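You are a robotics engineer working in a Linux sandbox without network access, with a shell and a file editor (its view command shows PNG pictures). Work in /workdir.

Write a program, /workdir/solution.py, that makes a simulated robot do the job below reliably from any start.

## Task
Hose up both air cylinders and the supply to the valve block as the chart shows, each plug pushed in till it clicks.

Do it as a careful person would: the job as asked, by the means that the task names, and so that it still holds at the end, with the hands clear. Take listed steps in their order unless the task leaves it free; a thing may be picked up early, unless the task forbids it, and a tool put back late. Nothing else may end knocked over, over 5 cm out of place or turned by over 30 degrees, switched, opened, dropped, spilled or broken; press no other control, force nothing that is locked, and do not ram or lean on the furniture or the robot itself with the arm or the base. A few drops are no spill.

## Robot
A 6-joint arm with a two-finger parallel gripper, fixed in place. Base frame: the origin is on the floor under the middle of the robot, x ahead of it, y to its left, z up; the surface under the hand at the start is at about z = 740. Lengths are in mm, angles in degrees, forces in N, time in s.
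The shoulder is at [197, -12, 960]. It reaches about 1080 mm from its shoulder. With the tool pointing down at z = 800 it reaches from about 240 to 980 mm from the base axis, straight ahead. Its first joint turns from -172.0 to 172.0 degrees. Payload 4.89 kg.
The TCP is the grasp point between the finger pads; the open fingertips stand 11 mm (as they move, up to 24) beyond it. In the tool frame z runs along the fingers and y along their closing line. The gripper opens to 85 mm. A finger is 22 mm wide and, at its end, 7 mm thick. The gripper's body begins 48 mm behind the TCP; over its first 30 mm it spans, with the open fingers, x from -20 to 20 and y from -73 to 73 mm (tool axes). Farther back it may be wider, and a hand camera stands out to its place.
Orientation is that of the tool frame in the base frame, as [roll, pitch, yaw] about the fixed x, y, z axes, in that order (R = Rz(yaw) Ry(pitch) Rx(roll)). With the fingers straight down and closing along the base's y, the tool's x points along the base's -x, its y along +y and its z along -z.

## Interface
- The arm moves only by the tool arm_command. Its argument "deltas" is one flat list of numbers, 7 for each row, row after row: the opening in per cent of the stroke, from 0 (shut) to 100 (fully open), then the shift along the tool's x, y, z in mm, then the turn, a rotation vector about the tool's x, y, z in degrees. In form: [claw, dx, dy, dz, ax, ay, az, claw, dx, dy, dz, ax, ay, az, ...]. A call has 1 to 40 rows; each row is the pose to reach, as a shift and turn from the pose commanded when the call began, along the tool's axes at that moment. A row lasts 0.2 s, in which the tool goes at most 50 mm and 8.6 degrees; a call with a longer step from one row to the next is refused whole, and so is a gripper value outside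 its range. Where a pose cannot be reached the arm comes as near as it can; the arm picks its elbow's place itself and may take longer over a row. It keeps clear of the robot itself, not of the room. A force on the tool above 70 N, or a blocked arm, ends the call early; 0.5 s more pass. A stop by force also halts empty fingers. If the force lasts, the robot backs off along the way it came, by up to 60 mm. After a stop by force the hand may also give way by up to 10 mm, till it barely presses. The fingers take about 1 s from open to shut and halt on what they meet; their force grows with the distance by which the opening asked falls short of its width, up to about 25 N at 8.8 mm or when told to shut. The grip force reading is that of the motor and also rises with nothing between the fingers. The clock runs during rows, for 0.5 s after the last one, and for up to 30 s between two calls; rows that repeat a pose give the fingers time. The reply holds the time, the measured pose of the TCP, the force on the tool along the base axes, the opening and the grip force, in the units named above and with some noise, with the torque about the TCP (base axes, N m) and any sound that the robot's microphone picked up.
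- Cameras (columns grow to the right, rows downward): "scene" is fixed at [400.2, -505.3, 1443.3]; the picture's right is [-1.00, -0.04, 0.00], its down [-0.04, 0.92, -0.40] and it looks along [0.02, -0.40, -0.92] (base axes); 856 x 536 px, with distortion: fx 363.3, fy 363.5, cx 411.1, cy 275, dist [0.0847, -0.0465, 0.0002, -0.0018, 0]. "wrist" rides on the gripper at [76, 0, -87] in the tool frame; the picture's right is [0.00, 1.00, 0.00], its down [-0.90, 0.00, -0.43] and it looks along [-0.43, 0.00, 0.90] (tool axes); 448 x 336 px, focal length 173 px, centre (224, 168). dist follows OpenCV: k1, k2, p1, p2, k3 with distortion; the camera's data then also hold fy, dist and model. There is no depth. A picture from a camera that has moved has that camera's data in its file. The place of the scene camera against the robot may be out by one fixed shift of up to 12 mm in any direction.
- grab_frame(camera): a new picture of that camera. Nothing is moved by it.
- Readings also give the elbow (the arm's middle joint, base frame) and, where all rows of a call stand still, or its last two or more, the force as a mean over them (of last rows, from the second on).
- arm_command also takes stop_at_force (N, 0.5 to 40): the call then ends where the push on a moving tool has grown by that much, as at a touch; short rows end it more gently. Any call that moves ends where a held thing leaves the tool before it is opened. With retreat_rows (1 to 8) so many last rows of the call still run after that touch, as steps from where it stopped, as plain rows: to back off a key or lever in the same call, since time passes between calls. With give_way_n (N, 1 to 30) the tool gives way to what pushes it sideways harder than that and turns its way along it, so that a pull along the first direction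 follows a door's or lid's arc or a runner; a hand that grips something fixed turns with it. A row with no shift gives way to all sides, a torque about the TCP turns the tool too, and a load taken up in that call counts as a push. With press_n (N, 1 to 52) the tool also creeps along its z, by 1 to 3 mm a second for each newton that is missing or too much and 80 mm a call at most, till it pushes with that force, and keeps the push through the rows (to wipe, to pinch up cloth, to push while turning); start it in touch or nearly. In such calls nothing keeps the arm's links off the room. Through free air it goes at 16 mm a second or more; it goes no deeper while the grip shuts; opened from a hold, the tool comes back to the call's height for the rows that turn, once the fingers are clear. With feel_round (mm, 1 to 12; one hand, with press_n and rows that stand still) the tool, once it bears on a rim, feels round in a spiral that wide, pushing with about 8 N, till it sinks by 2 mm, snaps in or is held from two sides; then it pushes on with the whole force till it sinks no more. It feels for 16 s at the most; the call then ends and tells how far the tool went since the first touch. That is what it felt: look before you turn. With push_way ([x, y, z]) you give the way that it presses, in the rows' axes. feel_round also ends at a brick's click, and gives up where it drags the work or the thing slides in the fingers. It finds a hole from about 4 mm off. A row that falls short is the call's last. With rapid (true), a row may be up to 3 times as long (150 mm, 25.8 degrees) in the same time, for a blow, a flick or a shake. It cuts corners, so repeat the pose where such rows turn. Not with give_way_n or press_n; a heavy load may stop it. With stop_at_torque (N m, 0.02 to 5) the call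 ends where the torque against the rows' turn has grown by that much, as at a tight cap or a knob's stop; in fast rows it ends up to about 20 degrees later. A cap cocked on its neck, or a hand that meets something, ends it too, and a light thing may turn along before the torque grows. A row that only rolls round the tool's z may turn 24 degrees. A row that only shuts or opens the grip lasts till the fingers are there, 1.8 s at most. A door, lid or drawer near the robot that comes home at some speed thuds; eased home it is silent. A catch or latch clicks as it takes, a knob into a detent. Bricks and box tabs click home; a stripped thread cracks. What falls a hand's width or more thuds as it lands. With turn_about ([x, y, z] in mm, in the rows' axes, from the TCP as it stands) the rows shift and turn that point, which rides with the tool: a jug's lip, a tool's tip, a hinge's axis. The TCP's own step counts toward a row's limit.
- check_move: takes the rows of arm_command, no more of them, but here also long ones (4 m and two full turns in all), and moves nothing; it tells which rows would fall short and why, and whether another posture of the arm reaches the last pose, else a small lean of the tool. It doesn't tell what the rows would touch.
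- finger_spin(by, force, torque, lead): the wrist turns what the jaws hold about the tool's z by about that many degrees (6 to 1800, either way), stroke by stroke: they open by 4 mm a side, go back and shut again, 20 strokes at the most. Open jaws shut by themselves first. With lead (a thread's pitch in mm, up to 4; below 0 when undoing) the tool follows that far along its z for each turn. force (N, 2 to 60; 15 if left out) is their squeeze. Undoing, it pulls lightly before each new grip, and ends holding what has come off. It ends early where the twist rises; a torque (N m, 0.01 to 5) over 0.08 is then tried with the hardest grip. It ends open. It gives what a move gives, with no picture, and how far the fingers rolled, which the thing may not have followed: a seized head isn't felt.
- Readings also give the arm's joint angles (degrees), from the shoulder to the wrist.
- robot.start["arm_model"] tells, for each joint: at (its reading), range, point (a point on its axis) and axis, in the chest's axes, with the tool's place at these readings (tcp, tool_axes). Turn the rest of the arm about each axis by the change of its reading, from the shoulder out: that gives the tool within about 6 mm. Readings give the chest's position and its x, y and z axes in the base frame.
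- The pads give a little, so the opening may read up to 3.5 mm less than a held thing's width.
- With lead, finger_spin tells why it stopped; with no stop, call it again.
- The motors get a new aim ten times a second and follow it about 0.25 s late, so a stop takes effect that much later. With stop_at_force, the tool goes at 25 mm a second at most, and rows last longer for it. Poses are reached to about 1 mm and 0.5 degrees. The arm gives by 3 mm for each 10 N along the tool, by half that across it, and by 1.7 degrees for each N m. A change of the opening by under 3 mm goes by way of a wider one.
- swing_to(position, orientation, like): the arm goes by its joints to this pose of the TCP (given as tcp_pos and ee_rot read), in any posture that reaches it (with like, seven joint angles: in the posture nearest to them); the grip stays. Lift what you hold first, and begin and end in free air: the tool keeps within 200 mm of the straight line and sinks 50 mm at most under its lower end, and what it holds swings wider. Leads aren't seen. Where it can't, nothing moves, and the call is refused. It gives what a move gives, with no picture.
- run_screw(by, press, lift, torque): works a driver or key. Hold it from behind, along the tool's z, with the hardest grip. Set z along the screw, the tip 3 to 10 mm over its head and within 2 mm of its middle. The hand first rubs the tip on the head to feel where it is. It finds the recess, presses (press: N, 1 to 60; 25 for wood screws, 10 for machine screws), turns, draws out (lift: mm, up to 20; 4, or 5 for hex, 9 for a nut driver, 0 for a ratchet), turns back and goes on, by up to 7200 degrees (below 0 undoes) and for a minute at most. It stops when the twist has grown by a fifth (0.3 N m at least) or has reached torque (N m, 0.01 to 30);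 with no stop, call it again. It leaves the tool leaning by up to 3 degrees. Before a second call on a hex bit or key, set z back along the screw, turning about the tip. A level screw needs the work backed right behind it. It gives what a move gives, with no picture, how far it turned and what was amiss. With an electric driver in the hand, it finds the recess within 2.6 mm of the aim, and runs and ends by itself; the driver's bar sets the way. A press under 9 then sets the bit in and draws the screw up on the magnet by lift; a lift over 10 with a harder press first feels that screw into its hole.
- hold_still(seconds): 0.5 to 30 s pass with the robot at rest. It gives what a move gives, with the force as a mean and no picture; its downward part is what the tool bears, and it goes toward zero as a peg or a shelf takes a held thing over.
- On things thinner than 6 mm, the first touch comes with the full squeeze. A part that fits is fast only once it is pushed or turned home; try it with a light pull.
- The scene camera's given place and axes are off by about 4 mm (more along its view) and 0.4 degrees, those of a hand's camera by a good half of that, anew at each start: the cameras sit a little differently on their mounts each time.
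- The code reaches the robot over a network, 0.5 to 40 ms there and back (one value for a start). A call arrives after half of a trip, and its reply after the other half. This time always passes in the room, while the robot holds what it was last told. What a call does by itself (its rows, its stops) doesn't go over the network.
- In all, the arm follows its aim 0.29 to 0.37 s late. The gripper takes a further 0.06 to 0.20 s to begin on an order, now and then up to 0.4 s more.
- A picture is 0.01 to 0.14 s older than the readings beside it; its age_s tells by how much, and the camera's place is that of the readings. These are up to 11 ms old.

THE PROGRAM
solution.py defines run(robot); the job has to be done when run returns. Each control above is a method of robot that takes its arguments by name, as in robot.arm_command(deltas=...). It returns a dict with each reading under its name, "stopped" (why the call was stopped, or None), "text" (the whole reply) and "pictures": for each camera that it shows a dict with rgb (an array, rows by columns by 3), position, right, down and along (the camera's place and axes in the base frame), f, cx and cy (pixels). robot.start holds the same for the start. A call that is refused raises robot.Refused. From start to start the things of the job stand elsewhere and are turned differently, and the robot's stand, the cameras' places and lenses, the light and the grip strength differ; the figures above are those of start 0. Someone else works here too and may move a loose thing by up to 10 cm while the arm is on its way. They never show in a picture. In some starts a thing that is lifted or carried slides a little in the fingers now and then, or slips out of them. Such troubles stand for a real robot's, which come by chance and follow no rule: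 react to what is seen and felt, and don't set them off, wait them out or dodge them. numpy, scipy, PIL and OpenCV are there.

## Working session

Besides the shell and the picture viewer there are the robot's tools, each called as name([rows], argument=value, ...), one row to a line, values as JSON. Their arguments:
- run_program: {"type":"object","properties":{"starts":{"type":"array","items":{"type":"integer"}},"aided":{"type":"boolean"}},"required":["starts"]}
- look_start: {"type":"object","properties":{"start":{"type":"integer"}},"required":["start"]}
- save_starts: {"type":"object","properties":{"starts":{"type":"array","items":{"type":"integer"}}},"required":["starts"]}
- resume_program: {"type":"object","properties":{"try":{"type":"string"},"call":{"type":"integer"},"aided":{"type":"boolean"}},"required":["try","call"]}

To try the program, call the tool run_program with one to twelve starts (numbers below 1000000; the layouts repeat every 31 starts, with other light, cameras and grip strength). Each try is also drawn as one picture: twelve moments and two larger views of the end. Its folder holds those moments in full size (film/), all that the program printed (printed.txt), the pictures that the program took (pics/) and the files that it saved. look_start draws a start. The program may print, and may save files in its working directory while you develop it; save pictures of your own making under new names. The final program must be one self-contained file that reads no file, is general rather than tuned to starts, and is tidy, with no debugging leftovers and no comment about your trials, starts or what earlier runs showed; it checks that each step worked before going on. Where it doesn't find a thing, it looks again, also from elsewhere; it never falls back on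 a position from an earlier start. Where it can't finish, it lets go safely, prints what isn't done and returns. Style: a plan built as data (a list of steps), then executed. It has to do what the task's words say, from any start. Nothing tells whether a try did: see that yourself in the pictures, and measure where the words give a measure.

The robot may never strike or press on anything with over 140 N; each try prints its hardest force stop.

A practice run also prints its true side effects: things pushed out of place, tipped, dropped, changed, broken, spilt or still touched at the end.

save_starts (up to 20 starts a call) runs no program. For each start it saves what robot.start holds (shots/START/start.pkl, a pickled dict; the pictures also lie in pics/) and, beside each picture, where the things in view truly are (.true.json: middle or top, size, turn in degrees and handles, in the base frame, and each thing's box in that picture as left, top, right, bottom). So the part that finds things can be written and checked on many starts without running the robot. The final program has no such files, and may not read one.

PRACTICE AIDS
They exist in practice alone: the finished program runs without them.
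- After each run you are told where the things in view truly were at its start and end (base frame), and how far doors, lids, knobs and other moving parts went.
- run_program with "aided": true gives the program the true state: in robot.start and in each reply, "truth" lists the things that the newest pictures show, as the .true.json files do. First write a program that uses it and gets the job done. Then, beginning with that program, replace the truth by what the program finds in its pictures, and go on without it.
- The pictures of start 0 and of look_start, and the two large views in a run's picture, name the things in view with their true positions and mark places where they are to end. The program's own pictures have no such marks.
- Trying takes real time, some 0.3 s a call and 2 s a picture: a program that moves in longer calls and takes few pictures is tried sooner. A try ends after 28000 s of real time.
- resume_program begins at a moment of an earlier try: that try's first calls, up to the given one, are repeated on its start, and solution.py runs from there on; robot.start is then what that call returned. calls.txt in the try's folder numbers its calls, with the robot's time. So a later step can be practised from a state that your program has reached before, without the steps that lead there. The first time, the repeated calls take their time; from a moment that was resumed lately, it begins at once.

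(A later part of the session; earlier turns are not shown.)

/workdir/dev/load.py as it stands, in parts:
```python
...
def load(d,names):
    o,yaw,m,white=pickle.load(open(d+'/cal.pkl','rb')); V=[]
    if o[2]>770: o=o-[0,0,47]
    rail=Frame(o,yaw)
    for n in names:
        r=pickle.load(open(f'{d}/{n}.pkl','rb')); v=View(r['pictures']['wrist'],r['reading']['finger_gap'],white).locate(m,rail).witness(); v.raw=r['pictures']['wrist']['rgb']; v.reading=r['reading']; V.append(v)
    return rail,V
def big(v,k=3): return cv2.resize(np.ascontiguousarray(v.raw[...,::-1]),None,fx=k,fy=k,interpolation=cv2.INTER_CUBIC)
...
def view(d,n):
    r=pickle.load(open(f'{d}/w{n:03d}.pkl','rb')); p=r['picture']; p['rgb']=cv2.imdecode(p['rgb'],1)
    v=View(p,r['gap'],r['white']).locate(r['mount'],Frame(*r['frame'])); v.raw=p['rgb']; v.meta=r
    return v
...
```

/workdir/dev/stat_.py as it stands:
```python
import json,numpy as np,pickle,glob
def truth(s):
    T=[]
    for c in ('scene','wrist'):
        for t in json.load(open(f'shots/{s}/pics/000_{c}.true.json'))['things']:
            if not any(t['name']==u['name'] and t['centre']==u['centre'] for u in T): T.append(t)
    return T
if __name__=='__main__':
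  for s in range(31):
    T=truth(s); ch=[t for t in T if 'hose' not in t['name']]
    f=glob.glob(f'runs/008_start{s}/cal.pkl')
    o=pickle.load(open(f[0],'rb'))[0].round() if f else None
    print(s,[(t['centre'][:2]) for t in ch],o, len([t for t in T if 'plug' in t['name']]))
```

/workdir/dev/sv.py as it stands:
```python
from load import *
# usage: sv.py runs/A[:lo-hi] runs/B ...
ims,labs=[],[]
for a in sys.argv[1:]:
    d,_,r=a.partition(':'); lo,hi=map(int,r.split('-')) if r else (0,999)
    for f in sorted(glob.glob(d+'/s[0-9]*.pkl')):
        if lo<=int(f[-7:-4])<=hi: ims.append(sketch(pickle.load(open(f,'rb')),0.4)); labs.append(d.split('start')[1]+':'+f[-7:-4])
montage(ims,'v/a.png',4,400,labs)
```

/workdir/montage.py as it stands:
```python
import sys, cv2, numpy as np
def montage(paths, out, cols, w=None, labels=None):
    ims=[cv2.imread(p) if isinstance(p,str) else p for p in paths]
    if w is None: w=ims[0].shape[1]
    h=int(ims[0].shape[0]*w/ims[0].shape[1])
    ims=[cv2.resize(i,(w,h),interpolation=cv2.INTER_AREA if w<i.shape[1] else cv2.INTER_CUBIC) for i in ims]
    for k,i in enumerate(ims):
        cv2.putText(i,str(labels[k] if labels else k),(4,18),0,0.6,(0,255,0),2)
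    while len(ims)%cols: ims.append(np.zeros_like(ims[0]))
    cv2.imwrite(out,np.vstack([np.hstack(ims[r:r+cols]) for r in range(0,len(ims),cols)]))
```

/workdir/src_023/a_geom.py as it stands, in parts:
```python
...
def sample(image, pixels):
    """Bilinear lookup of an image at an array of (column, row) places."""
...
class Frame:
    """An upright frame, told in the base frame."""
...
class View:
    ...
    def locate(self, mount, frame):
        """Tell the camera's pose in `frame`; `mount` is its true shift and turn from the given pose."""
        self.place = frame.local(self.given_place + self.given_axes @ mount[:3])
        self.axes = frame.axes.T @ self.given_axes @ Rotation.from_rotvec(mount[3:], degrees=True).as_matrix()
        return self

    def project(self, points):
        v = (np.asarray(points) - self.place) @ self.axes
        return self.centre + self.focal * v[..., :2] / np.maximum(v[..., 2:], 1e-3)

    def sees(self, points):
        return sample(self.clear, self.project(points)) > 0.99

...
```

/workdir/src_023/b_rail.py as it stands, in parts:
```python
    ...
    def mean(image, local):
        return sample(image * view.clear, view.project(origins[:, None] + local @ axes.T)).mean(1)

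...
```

View /workdir/v/b.png

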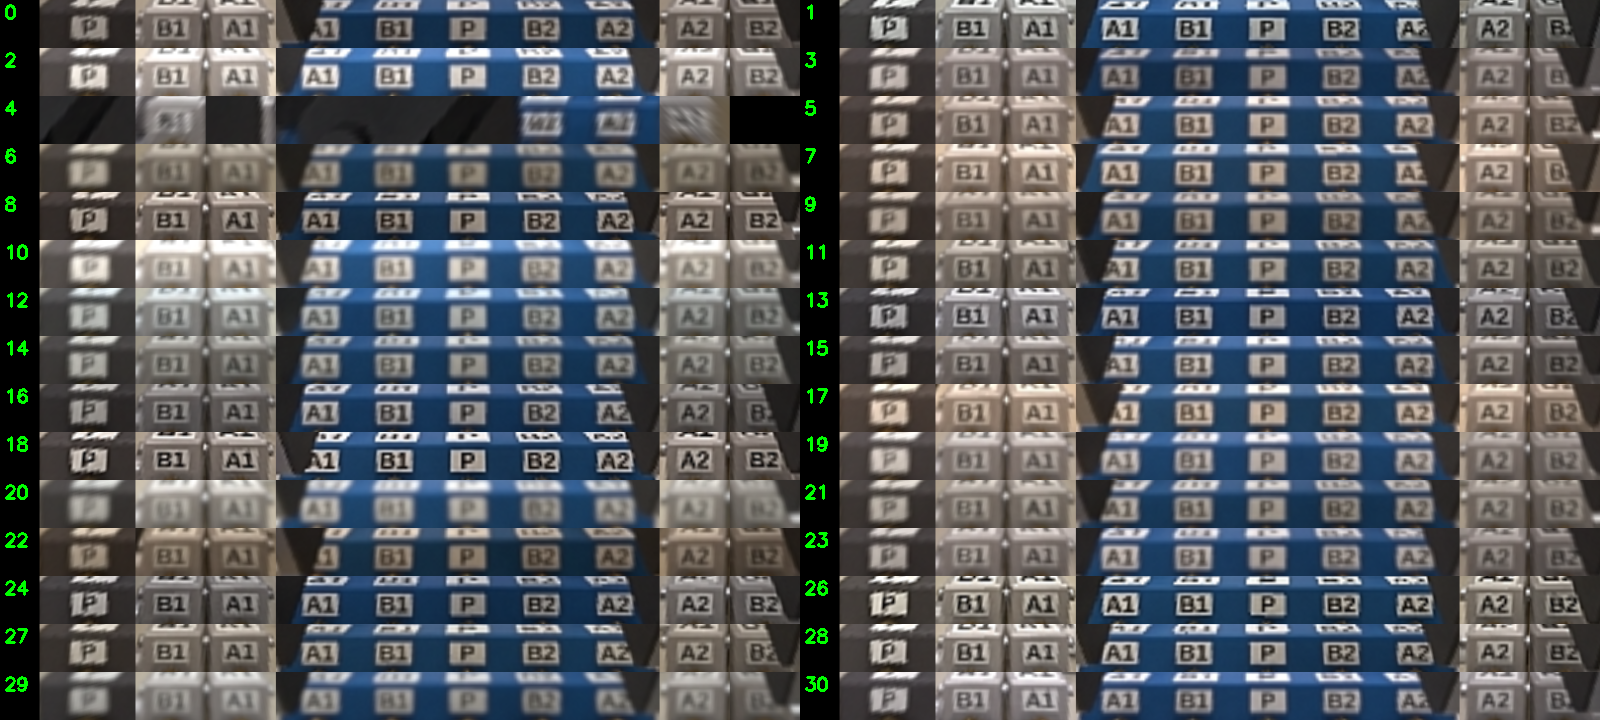

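```bash
cd /workdir && cat > dev/charts.py <<'E'
from load import *
import re,os
runs={}
for d in sorted(glob.glob('runs/012_start*')+glob.glob('runs/02[03]_start*')): runs[int(re.search(r'start(\d+)',d).group(1))%31]=d
ims=[];L=[]
for l,d in sorted(runs.items()):
    m=view(d,20).meta; v=view(d,1).locate(m['mount'],Frame(*m['frame']))
    X,Z=np.meshgrid(np.arange(290,-290,-2.0),np.arange(270,20,-2.0))
    ims.append(sample(np.ascontiguousarray(v.raw[...,::-1]),v.project(np.dstack([X,-235-0.3*(Z-133),Z])))); L.append(l)
ims=[]
for l in L:
    t=json.load(open(glob.glob(f'shots/{l}/pics/*scene.true.json')[0])); t=t if isinstance(t,list) else t.get('things',t)
    ims.append(cv2.imread(glob.glob(f'shots/{l}/pics/*scene.png')[0]))
montage([cv2.resize(i,(428,268),interpolation=cv2.INTER_AREA) for i in ims],'v/a.png',8,220,L)
ims=[big(view(runs[l],3),1)[::-1,::-1] for l in L]
montage(ims,'v/b.png',8,220,L)
E
python3 dev/charts.py; ls runs/023_start180/film | head -20
```

```text
00_0s.png
01_25s.png
02_83s.png
03_112s.png
04_172s.png
05_215s.png
06_318s.png
07_406s.png
08_561s.png
09_703s.png
10_936s.png
11_986s.png
```

View /workdir/v/a.png

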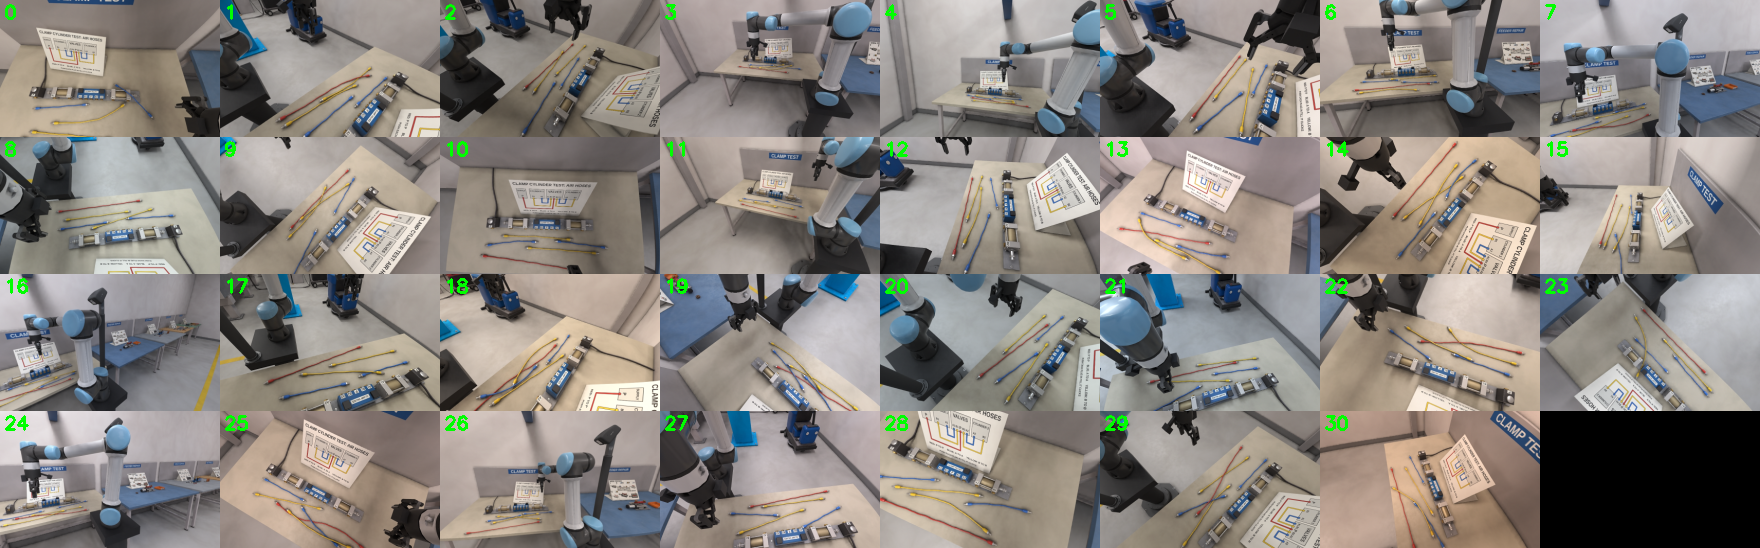

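```bash
cd /workdir && cat > dev/charts.py <<'E'
from load import *
import re,os
runs={}
for d in sorted(glob.glob('runs/012_start*')+glob.glob('runs/02[03]_start*')): runs[int(re.search(r'start(\d+)',d).group(1))%31]=d
L=sorted(runs); ims=[]
for l in L:
    d=runs[l]; m=view(d,20).meta
    best=None
    X,Z=np.meshgrid(np.arange(300,-300,-2.0),np.arange(270,10,-2.0)); P=np.dstack([X,-215-0.3*(Z-133),Z])
    for n in (1,*range(9,40)):
        v=view(d,n).locate(m['mount'],Frame(*m['frame'])); s=v.sees(P).mean()
        if best is None or s>best[0]: best=(s,v,n)
    ims.append(sample(np.ascontiguousarray(best[1].raw[...,::-1]),best[1].project(P)))
montage(ims,'v/b.png',6,300,L)
im=cv2.imread(glob.glob(runs[25]+'/film/11*')[0]); print(im.shape); cv2.imwrite('v/a.png',im)
E
python3 dev/charts.py
```

```text
(400, 640, 3)
```

View /workdir/v/a.png

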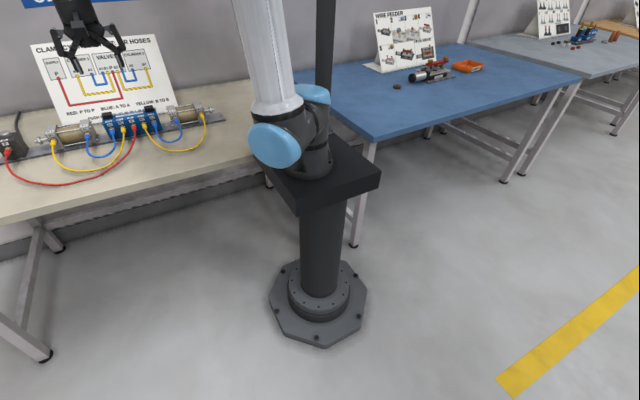

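```bash
cd /workdir && cat > dev/charts.py <<'E'
from load import *
import re,os
runs={}
for d in sorted(glob.glob('runs/012_start*')+glob.glob('runs/02[03]_start*')): runs[int(re.search(r'start(\d+)',d).group(1))%31]=d
L=sorted(runs)
ims=[cv2.resize(cv2.imread(sorted(glob.glob(runs[l]+'/film/*'))[-1])[0:210,0:270],None,fx=1,fy=1) for l in L]
montage(ims,'v/a.png',7,270,L)
ims=[]
for l in (4,25):
    d=runs[l]; ims+= [big(view(d,n),2)[::-1,::-1][40:330] for n in (2,6,7)]
montage([np.ascontiguousarray(i) for i in ims],'v/b.png',3,600,[4]*3+[25]*3)
E
python3 dev/charts.py
```

```text
(no output)
```

View /workdir/v/a.png

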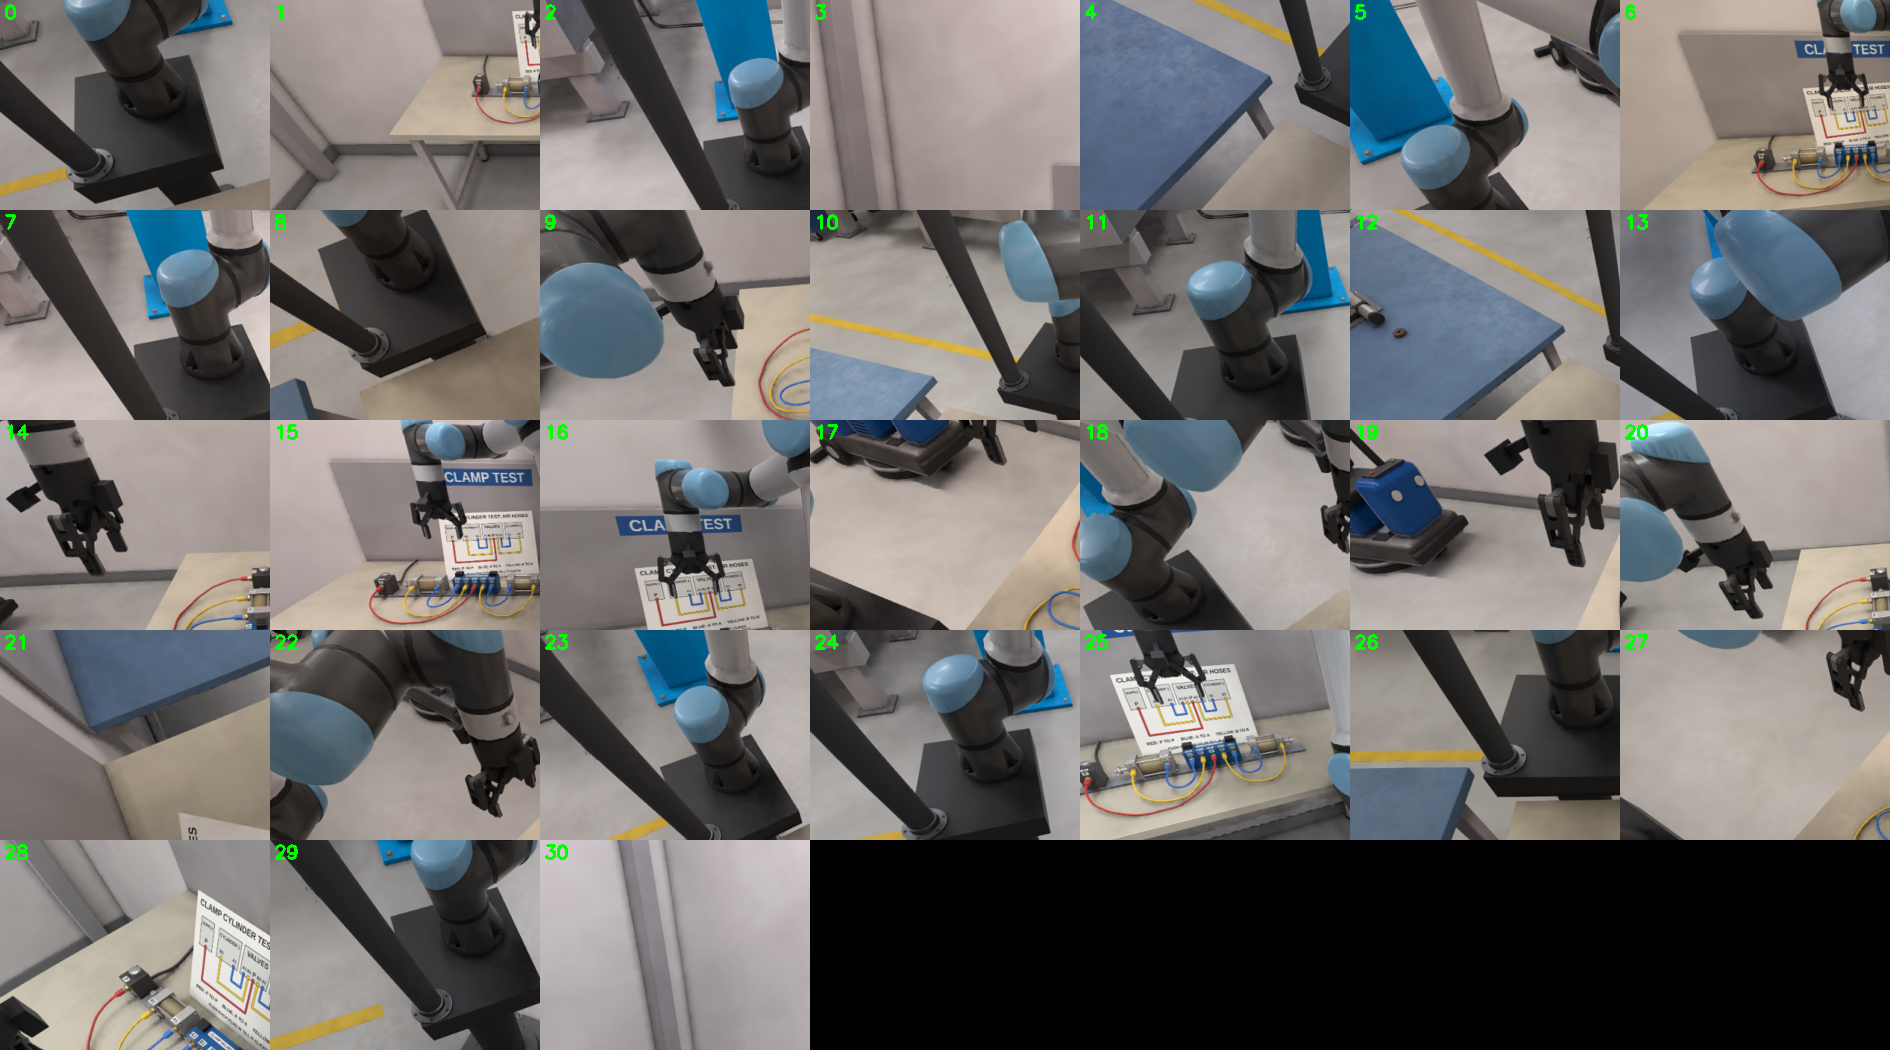

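View /workdir/v/b.png

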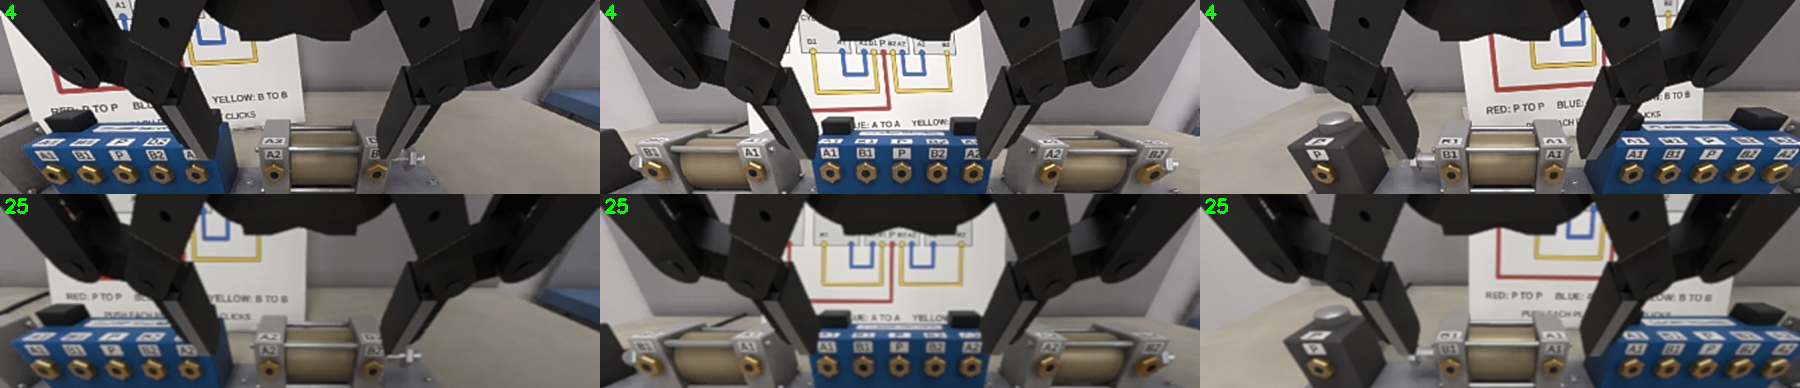

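```bash
cd /workdir && cat > dev/charts.py <<'E'
from load import *
import re,os
runs={}
for d in sorted(glob.glob('runs/012_start*')+glob.glob('runs/02[03]_start*')): runs[int(re.search(r'start(\d+)',d).group(1))%31]=d
L=sorted(runs)
montage([np.ascontiguousarray(big(view(runs[l],6),2)[::-1,::-1][80:250,230:670]) for l in L],'v/b.png',7,240,L)
E
python3 dev/charts.py
```

```text
(no output)
```

View /workdir/v/b.png

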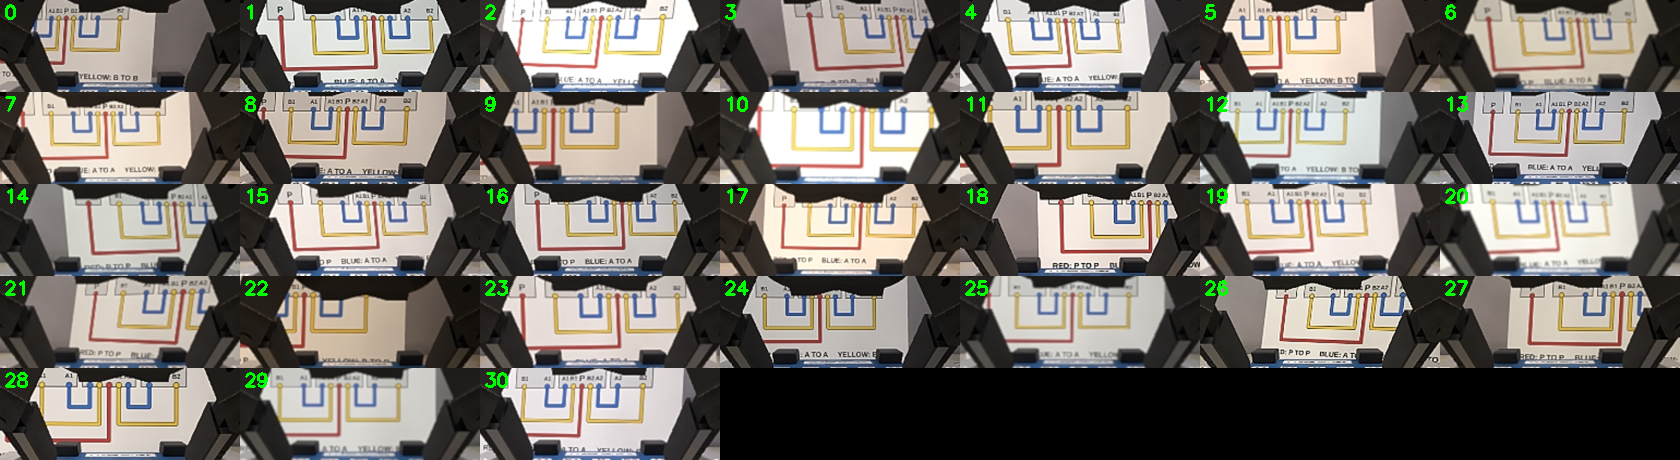

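```bash
cd /workdir; for r in 023_start178 020_start164; do echo == $r; grep -E '^(= |! plug_in|< survey|> plug_in)' runs/$r/log.txt | sed 's/  */ /g; s/< survey None pics/S/' | cut -c1-190 | awk '/^S/{s=$0;next} /^> plug_in/{next} /^= pick/{p=$0; if(show){print s, p; show=0; pr=1} else pr=0; next} {if(!pr)print s, p; print "    ",$0; show=1; pr=1}'; done
```

```text
== 023_start178
S 22-30 = pick_second_end Pick(Plug(blue [259. 233.4 8. ] y206 r-0.6 s0.97) cylinder A1 None lane None)
     = plan_shift Shift(Grip(Pose[221.3 215.2 24.7][207. 0. 0.] gap 12 cost 29 shove 0) w6 to Pose[246.3 166.6 24.7][180. 0. 0.] run [])
S 31-39 = pick_second_end Pick(Plug(blue [284.8 173.2 8.2] y181 r0.8 s0.96) cylinder A1 None lane None)
     = plan_shift Shift(Grip(Pose[209.9 167.9 26.2][ 8. -10. 0.] gap 12 cost 61 shove 0) w6 to Pose[190.5 200.2 26.2][ 16.7 -10. 0. ] run [])
S 40-48 = pick_second_end Pick(Plug(blue [258. 231.7 7.7] y205 r0.7 s0.97) cylinder A1 None lane None)
     = plan_shift Shift(Grip(Pose[167.6 185.2 31.5][212. 0. 0.] gap 30 cost 24 shove 0) w6 to Pose[186.3 165.9 31.5][187.4 0. 0. ] run [])
S 49-57 = pick_second_end Pick(Plug(blue [269.8 217.5 7.8] y203 r1.5 s0.97) cylinder A1 None lane None)
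     = plan_shift Shift(Grip(Pose[152.3 167.6 33.9][213. -10. 5.] gap 30 cost 77 shove 0) w6 to Pose[157.7 165.6 33.9][210. -10. 5.] run [])
S 58-66 = pick_second_end Pick(Plug(blue [263.5 233.5 7.9] y213 r3.9 s0.98) cylinder A1 None lane None)
     = plan_shift Shift(Grip(Pose[228.5 210.5 31.5][214. 0. 0.] gap 18 cost 24 shove 0) w6 to Pose[246.3 166.6 31.5][180. 0. 0.] run [])
S 67-75 = pick_second_end Pick(Plug(blue [284.9 177.6 8.2] y184 r-1.0 s0.96) cylinder A1 Grip(Pose[272.9 176.7 24.7][184.4 0. 0. ] gap 20 cost 29 shove 0) lane None)
S 132-140 = pick_first_end Pick(Plug(yellow [-375.3 188. 7.4] y349 r2.3 s0.98) cylinder B2 Grip(Pose[-363.5 185.7 24.7][-11. 0. 0.] gap 39 cost 0 shove 0) lane 200)
     ! plug_in the hose is caught pics 141-143
S 144-152 = pick_first_end Pick(Plug(yellow [-377.3 188.3 7.5] y363 r5.9 s0.99) cylinder B2 Grip(Pose[-365.3 189. 25. ][3.5 0. 0. ] gap 39 cost 0 shove 0) lane 200)
S 157-165 = pick_second_end Pick(Plug(yellow [ 99.7 189.8 9.1] y172 r-2.9 s0.86) valve B2 Grip(Pose[ 83.1 206.3 27. ][171.9 20. 0. ] gap 20 cost 90 shove 14) lane None)
     ! plug_in something is in the fingers' way pics 166-168
S 169-177 = pick_second_end Pick(Plug(yellow [103.5 200.7 8.7] y179 r-0.5 s0.98) valve B2 Grip(Pose[ 91.5 201. 24.8][178.8 0. 0. ] gap 20 cost 14 shove 0) lane None)
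== 020_start164
S 74-82 = pick_second_end Pick(Plug(yellow [130.5 189.9 8.6] y169 r-15.4 s0.53) valve B2 None lane None)
     = plan_shift Shift(Grip(Pose[-10.9 180.1 24.7][188. 0. 0.] gap 18 cost 13 shove 0) w6 to Pose[-59.1 228.3 24.7][190. 0. 0.] run [])
S 83-91 = pick_second_end Pick(Plug(yellow [ 79.2 193.3 8. ] y158 r1.7 s0.91) valve B2 None lane None)
     = plan_shift Shift(Grip(Pose[-181.1 180.2 33.9][47. 28. 0.] gap 12 cost 95 shove 0) w6 to Pose[-154.3 162.2 33.9][25. 28. 0.] run [])
S 92-100 = pick_second_end Pick(Plug(yellow [113.6 191.7 8.1] y173 r-11.0 s0.66) valve B2 None lane None)
     = plan_shift Shift(Grip(Pose[-90.9 182.2 24.7][192. 0. 0.] gap 12 cost 34 shove 0) w6 to Pose[-107.2 203.1 24.7][195. 0. 0.] run [])
S 101-109 = pick_second_end Pick(Plug(yellow [ 40.8 210.5 3.3] y345 r13.5 s0.54) valve B2 None lane None)
     = plan_shift Shift(Grip(Pose[ -7.8 206.6 31.5][176. 0. 0.] gap 30 cost 29 shove 0) w6 to Pose[-14.8 236.4 31.5][190. 0. 0.] run [])
S 110-118 = pick_second_end Pick(Plug(yellow [ 88.4 223. 12.4] y168 r-3.4 s0.86) valve B2 Grip(Pose[ 72.3 205. 31.5][167.9 0. 0. ] gap 23 cost 95 shove 21) lane None)
S 164-172 = pick_second_end Pick(Plug(red [-158.6 199.8 7.7] y5 r0.3 s0.98) valve P None lane None)
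     = plan_shift Shift(Grip(Pose[-116.6 203.3 24.7][182. 0. 0.] gap 12 cost 23 shove 0) w6 to Pose[-111.6 246.5 24.7][170. 0. 0.] run [])
S 173-181 = pick_second_end Pick(Plug(red [-153.6 255.7 7.7] y350 r-0.9 s0.98) valve P Grip(Pose[-141.7 253.6 24.7][-10.1 0. 0. ] gap 39 cost 0 shove 0) lane None)
```

```bash
cd /workdir && python3 dev/sv.py runs/023_start178:9-70 runs/020_start164:60-112 runs/023_start178:132-170; grep -B9 -A5 '^! draw_out' runs/023_start178/log.txt | cut -c1-170
```

```text
> take Grip(Pose[-363.6  185.4   24.7][-10.8   0.    0. ] gap 39 cost 0 shove 0) 15.0 [call 461]
    #462 t821 Pose[-364.3  185.5   41.4][-11.1   0.2  -0.2] F [-0.4  0.3 -0.1] gap 39.5   
    #463 t823 Pose[-362.8  185.1   23.6][-10.6  -0.    0.2] F [ 0.1 -0.1  0.4] gap 39.7   {'stop_at_force': 6}
    #464 t824 Pose[-363.7  185.8   25.1][-10.6  -0.    0.2] F [0.  0.3 0. ] gap 39.7   
    #465 t825 Pose[-364.1  185.1   25.1][-10.6   0.2  -0.2] F [-0.  -0.4  0.2] gap 14.9   
< take Pose[-363.7  185.8   25.1][-10.6  -0.    0.2] 
> draw_out_and_lay Pick(Plug(yellow [-375.3  188.     7.4] y349 r2.3 s0.98) cylinder B2 Grip(Pose[-363.6  185.4   24.7][-10.8   0.    0. ] gap 39 cost 0 shove 0) lane 200
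    #466 t834 Pose[-363.   182.3  220.1][-10.6  -0.    0.2] F [ 0.   0.4 -0.7] gap 14.9   {'stop_at_force': 7}
    #467 t838 Pose[-357.7  178.5  310.8][-10.7   0.    0.1] F [ 3.2 -2.9 -3.7] gap 14.9 stopped in row 20: the force on the tool changed by as much as was asked; the comm
! draw_out_and_lay the hose is caught pics 144-143
! plug_in the hose is caught pics 141-143
> let_go [call 467]
    #468 t847 Pose[-364.   184.1  114. ][-10.6   0.2  -0.2] F [-0.2 -0.4  0. ] gap 14.9   {'stop_at_force': 6}
    #469 t851 Pose[-365.3  185.9   27.5][-10.6   0.2  -0.2] F [ 0.4 -0.  -0.5] gap 14.9   {'stop_at_force': 6}
    #470 t853 Pose[-365.3  185.9   27.5][-10.6   0.2  -0.2] F [-0.2 -0.3  0.1] gap 26.2   
```

View /workdir/v/a.png

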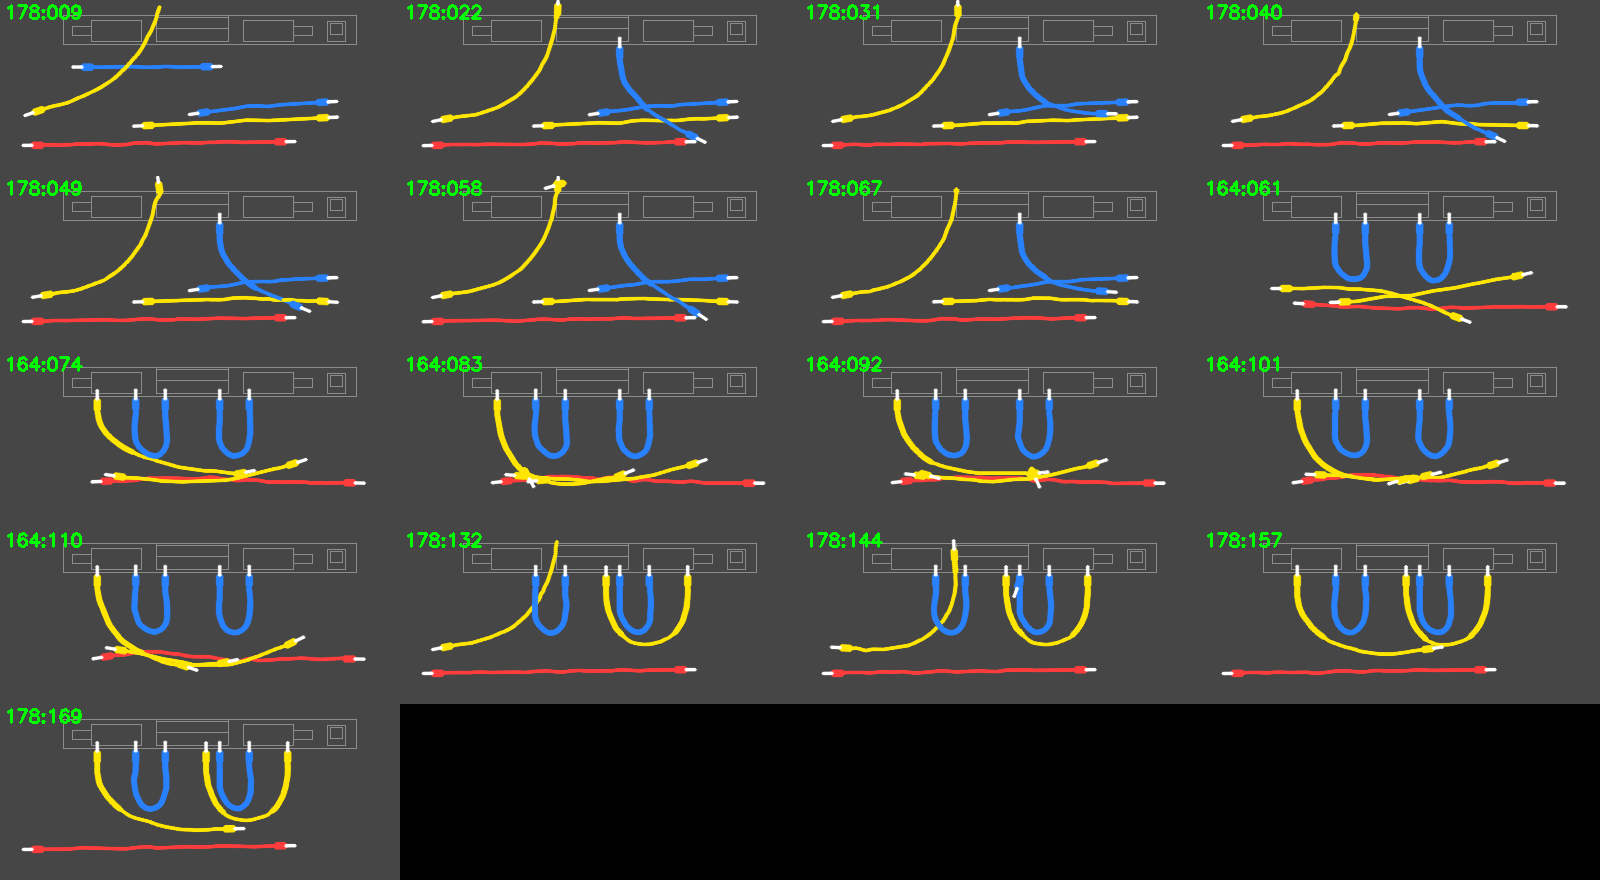

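```bash
cd /workdir && ls && wc -l src/*.py && cat build.py && cat src/a_geom.py src/b_rail.py
```

```text
build.py
dev
lib.py
montage.py
pics
runs
shots
show.py
solution.py
src
src_012
src_020
src_023
src_old
start0
v
  189 src/a_geom.py
   95 src/b_rail.py
  286 src/c_hoses.py
  169 src/d_arm.py
  133 src/e_grip.py
  261 src/f_plan.py
  327 src/g_task.py
 1460 total
import sys,glob
def build(parts,out):
    open(out,'w').write(''.join(open(p).read() for p in parts))
if __name__=='__main__':
    build(sorted(glob.glob('src/*.py'))+sys.argv[1:],'solution.py')
    build(sorted(glob.glob('src/*.py')),'lib.py')
"""Hose up two air cylinders and the supply to a valve block, guided by the wrist camera.

Lengths are in mm, angles in degrees, forces in N. Once the rail with the valve block is found,
everything is told in the rail's frame: the origin is on the table under the mouth of the block's
middle port, x runs along the rail toward the supply, y out of the ports and z up.
"""
import itertools
from dataclasses import dataclass, field

import cv2
import numpy as np
from scipy import ndimage
from scipy.optimize import least_squares
from scipy.spatial import cKDTree
from scipy.spatial.transform import Rotation

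PORT_HEIGHT = 47.0
PORTS = {name: np.array([x, 0.0, PORT_HEIGHT]) for name, x in {
    "supply P": 360, "cylinder B1": 238, "cylinder A1": 142,
    "valve A1": 68, "valve B1": 34, "valve P": 0, "valve B2": -34, "valve A2": -68,
    "cylinder A2": -142, "cylinder B2": -238}.items()}
BORE_RADIUS = 4.7
VALVE_BLOCK = ((-91, -68, 0), (91, -7, 77))
FIXTURES = np.array([                                       # boxes, by two opposite corners
    VALVE_BLOCK,
    ((-90, -72, 77), (90, -40, 92)),                        # its coils
    ((-323, -72, 0), (409, 0, 6)),                          # base plate
    ((127, -60, 0), (253, -7, 71)), ((-253, -60, 0), (-127, -7, 71)),    # cylinders
    ((253, -45, 27), (300, -22, 52)), ((-300, -45, 27), (-253, -22, 52)),  # their rods
    ((338, -57, 0), (382, -7, 77)), ((346, -52, 77), (374, -24, 92)),     # supply
], float)
TABLE_EDGE = 305.0      # in front of the ports
TABLE_Z = 740.0         # nominal, in the base frame; the true height comes from the rail's fit

HOSE_LENGTH = {"blue": 270.0, "yellow": 410.0, "red": 580.0}    # between the plugs
COLOURS = tuple(HOSE_LENGTH)
HOSE_RADIUS = 3.25
PLUG_RADIUS = 7.5
PLUG_HALF = 25.0        # from a plug's middle to its tip, and to where the hose begins
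SEATED = 11.0           # how far a latched plug's middle stands out of the port


@dataclass(frozen=True)
class Link:
    colour: str
    ports: tuple

    def other(self, port):
        return self.ports[port == self.ports[0]]

    def __str__(self):
        return f"the {self.colour} hose from {self.ports[0]} to {self.ports[1]}"


CHART = (
    Link("blue", ("valve A1", "cylinder A1")), Link("blue", ("valve A2", "cylinder A2")),
    Link("yellow", ("valve B1", "cylinder B1")), Link("yellow", ("valve B2", "cylinder B2")),
    Link("red", ("valve P", "supply P")),
)

ALONG, OUT, UP = np.eye(3)
FAR = 1e4


# ------------------------------------------------------------------ geometry

def unit(v):
    v = np.asarray(v, float)
    return v / np.maximum(np.linalg.norm(v, axis=-1, keepdims=True), 1e-9)


def turn(axis, degrees):
    return Rotation.from_rotvec(unit(axis) * degrees, degrees=True).as_matrix()


def wrap(degrees):
    return (degrees + 180.0) % 360.0 - 180.0


def heading(v):
    return float(np.degrees(np.arctan2(v[1], v[0])))


def bearing(yaw, rise=0.0):
    """The unit vector with this heading and this angle over the level."""
    yaw, rise = np.broadcast_arrays(np.radians(yaw), np.radians(rise))
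    return np.stack([np.cos(yaw) * np.cos(rise), np.sin(yaw) * np.cos(rise), np.sin(rise)], -1)


def sample(image, pixels):
    """Bilinear lookup of an image at an array of (column, row) places."""
    flat = np.ascontiguousarray(pixels, np.float32).reshape(-1, 2)
    count = len(flat)
    flat = np.concatenate([flat, np.zeros((1024 - count % 1024, 2), np.float32)]).reshape(-1, 1024, 2)
    values = cv2.remap(image, flat, None, cv2.INTER_LINEAR, borderMode=cv2.BORDER_CONSTANT)
    return values.reshape((-1,) + image.shape[2:])[:count].reshape(pixels.shape[:-1] + image.shape[2:])


@dataclass
class Frame:
    """An upright frame, told in the base frame."""
    origin: np.ndarray
    yaw: float

    @property
    def axes(self):
        return turn(UP, self.yaw)

    def local(self, points):
        return (np.asarray(points, float) - self.origin) @ self.axes


BASE = Frame(np.zeros(3), 0.0)


# ------------------------------------------------------------------ pictures

def gripper_mask(shape, gap):
    """The part of a wrist picture that the gripper may cover at this opening."""
    share = gap / 85.0
    inner, top = 2 + 52 * share, 176 + 12 * share ** 2
    half = [(inner, top), (inner + 28, top), (inner + 58, top + 56), (224, 290 - 10 * share),
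            (224, 336), (0, 336), (0, 280), (inner + 12 * share, 280), (inner, top + 34)]
    mask = np.zeros(shape, np.uint8)
    for side in (-1, 1):
        cv2.fillPoly(mask, [np.int32([(224 + side * x, y) for x, y in half])], 1)
    return mask > 0


class View:
    """A wrist picture with the camera's pose and how much each pixel shows of each hose colour."""

    def __init__(self, picture, gap, white=None):
        self.given_place = np.array(picture["position"], float)
        self.given_axes = np.column_stack([picture["right"], picture["down"], picture["along"]])
        self.focal = float(picture["f"])
        self.centre = np.array([picture["cx"], picture["cy"]]) - 0.5
        self.locate(np.zeros(6), BASE)
        rgb = np.asarray(picture["rgb"], np.float32)
        self.clear = np.float32(~gripper_mask(rgb.shape[:2], gap))
        backdrop = rgb[self.clear > 0]
        self.white = np.median(backdrop, 0) if white is None else white
        rgb = np.float32(rgb / self.white * (self.white[1] / np.median(backdrop[:, 1])))
        r, g, b = cv2.split(rgb)
        light = rgb.max(2) + 0.15
        self.tint = {
            "red": np.clip((r - np.maximum(g, b) - 1.5 * np.maximum(g - b, 0)) / light / 0.48, 0, 1),
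            "yellow": np.clip((np.minimum(r, g) - b - 0.7 * np.maximum(r - g, 0)) / light / 0.36, 0, 1),
            "blue": np.clip(((b - r) / light - 0.08) / 0.42, 0, 1),
        }
        self.brass = np.clip((r - b) / light / 0.3, 0, 1)
        self.bright = r

    def locate(self, mount, frame):
        """Tell the camera's pose in `frame`; `mount` is its true shift and turn from the given pose."""
        self.place = frame.local(self.given_place + self.given_axes @ mount[:3])
        self.axes = frame.axes.T @ self.given_axes @ Rotation.from_rotvec(mount[3:], degrees=True).as_matrix()
        return self

    def project(self, points):
        v = (np.asarray(points) - self.place) @ self.axes
        return self.centre + self.focal * v[..., :2] / np.maximum(v[..., 2:], 1e-3)

    def sees(self, points):
        return sample(self.clear, self.project(points)) > 0.99

    def depth_to(self, boxes, margin):
        """For each pixel, the distance at which its ray meets one of the boxes, grown by `margin`."""
        rows, columns = np.indices(self.clear.shape)
        flat = (np.dstack([columns, rows]) - self.centre) / self.focal
        rays = unit(np.dstack([flat, np.ones_like(rows)]) @ self.axes.T)
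        slowness = np.ascontiguousarray(1 / (rays.transpose(2, 0, 1) + 1e-9), np.float32)
        depth = np.full(rows.shape, FAR, np.float32)
        for box in np.asarray(boxes, float):
            a, b = (np.float32(side - self.place)[:, None, None] * slowness for side in box + [[-margin], [margin]])
            enter, leave = np.minimum(a, b).max(0), np.maximum(a, b).min(0)
            np.minimum(depth, enter, out=depth, where=(enter < leave) & (enter > 0))
        return depth

    def witness(self):
        """For each colour, how far each pixel can tell whether that colour is behind it: not where
        the gripper or another hose covers it, nor where the rail has a like colour."""
        nuts = [(port - (10, 7, 10), port + (10, 0, 10)) for port in PORTS.values()]
        alike = {"blue": self.depth_to([VALVE_BLOCK], 3.0) < FAR, "yellow": self.depth_to(nuts, 2.0) < FAR, "red": 0}
        anything = sum(self.tint.values())
        self.rail_depth = self.depth_to(FIXTURES, -1.0)
        self.trust = {colour: np.float32(self.clear * (1 - alike[colour]) * np.clip(1 - 2.5 * (anything - tint), 0, 1))
                      for colour, tint in self.tint.items()}
        return self


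# ------------------------------------------------------------------ the rail

def rail_score(view, origins, yaw):
    """How well brass nuts, and blue paint between the middle ones, fit a rail at each origin."""
    axes = turn(UP, yaw)
    nuts = np.array(list(PORTS.values())) - 2 * OUT
    paint = np.array([[x, -7.0, PORT_HEIGHT - z] for x in (-85, -51, -17, 17, 51, 85) for z in (0, 25)])
    beyond = np.array([[x, -7.0, PORT_HEIGHT] for x in (-108, 108, -125, 125)])

    def mean(image, local):
        return sample(image * view.clear, view.project(origins[:, None] + local @ axes.T)).mean(1)

    blue = view.tint["blue"]
    return mean(view.brass, nuts) + mean(blue, paint) - mean(blue, nuts[3:8]) - mean(blue, beyond)


def find_rail(view):
    """The rail's rough frame from one picture taken from its front, or None."""
    cell = 5.0
    span = np.arange(-600, 600, cell)
    table = np.stack(np.broadcast_arrays(view.place[0] + span[:, None], view.place[1] + span, TABLE_Z), -1)
    blue = sample(view.tint["blue"] * view.clear, view.project(table + PORT_HEIGHT * UP))
    patch = ndimage.gaussian_filter(blue, 25 / cell) - ndimage.gaussian_filter(blue, 90 / cell)
    tops = np.argwhere((patch == ndimage.maximum_filter(patch, 21)) & (patch > 0.15))
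    best_score, best = 1.3, None
    for top in sorted(map(tuple, tops), key=lambda at: -patch[at])[:4]:
        rail, score = Frame(table[top], heading(view.axes[:, 0])), 0.0
        for reach, step, swing in ((80, 4.0, 30), (6, 1.0, 3)):
            span = np.arange(-reach, reach + step / 2, step)
            origins = rail.origin + np.array([[a, b, 0] for a in span for b in span])
            for yaw in rail.yaw + np.linspace(-swing, swing, 25):
                scores = rail_score(view, origins, yaw)
                if scores.max() > score:
                    rail, score = Frame(origins[scores.argmax()], yaw), scores.max()
        if score > best_score:
            best_score, best = score, rail
    return best


def peak(response):
    """Row and column of an array's inner maximum, to a fraction of a cell; None at the border."""
    i, j = np.unravel_index(response.argmax(), response.shape)
    if min(i, j) == 0 or i == len(response) - 1 or j == response.shape[1] - 1:
        return None
    lines = (response[i - 1:i + 2, j], response[i, j - 1:j + 2])
    return np.array([i, j]) + [(a - c) / (2 * (a - 2 * b + c) - 1e-12) for a, b, c in lines]


def find_bore(view, port, reach):
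    """Pixel of a port's dark bore, sought within `reach` of where it should be; or None."""
    sight = view.place - port
    if np.linalg.norm(sight) > 260 or unit(sight) @ OUT < 0.5:
        return None
    cell, rim = 0.4, 19
    span = np.arange(-rim - int(reach / cell), rim + int(reach / cell) + 1) * cell
    face = sample(view.bright, view.project(port + span[:, None] * ALONG + span[:, None, None] * UP))
    radius = np.hypot(*np.mgrid[-rim:rim + 1, -rim:rim + 1]) * cell
    disc = np.clip((BORE_RADIUS - radius) / cell + 0.5, 0, 1)
    ring = np.clip((rim * cell - radius) / cell, 0, 1) - disc
    inside, around = (cv2.matchTemplate(face, np.float32(k / k.sum()), cv2.TM_CCORR) for k in (disc, ring))
    contrast = (around - inside) / (around + inside + 0.05)
    at = peak(cv2.GaussianBlur(contrast, (0, 0), 1.0))
    if at is None or contrast.max() < 0.08:
        return None
    up, along = (at + rim) * cell + span[0]
    bore = port + along * ALONG + up * UP
    nut = bore + 7.5 * bearing(0.0, np.arange(0, 360, 30))
    if np.percentile(sample(view.brass, view.project(nut)), 10) < 0.3 or not view.sees(nut).all():
        return None
    return view.project(bore)


def calibrate(views, rail):
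    """Fit the rail's frame and the camera's mount to the bores seen in several views.
    Returns the frame, the mount and the misfit of each bore in pixels."""
    state = np.r_[np.zeros(6), rail.origin, rail.yaw]
    spread = np.r_[[2.0] * 3, [0.3] * 3]

    def misfits(state, bores):
        for view in views:
            view.locate(state[:6], Frame(state[6:9], state[9]))
        return np.array([view.project(port) - pixel for view, port, pixel in bores]).reshape(-1, 2)

    bores = []
    for reach in (11.0, 4.0, 2.0):
        misfits(state, [])
        bores = [(view, port, find_bore(view, port, reach)) for view in views for port in PORTS.values()]
        bores = [bore for bore in bores if bore[2] is not None]
        if len(bores) < 6:
            break
        state = least_squares(lambda s: np.r_[misfits(s, bores).ravel(), 0.1 * s[:6] / spread],
                              state, loss="soft_l1", f_scale=0.25).x
    return Frame(state[6:9], state[9]), state[:6], np.linalg.norm(misfits(state, bores), axis=1)
```

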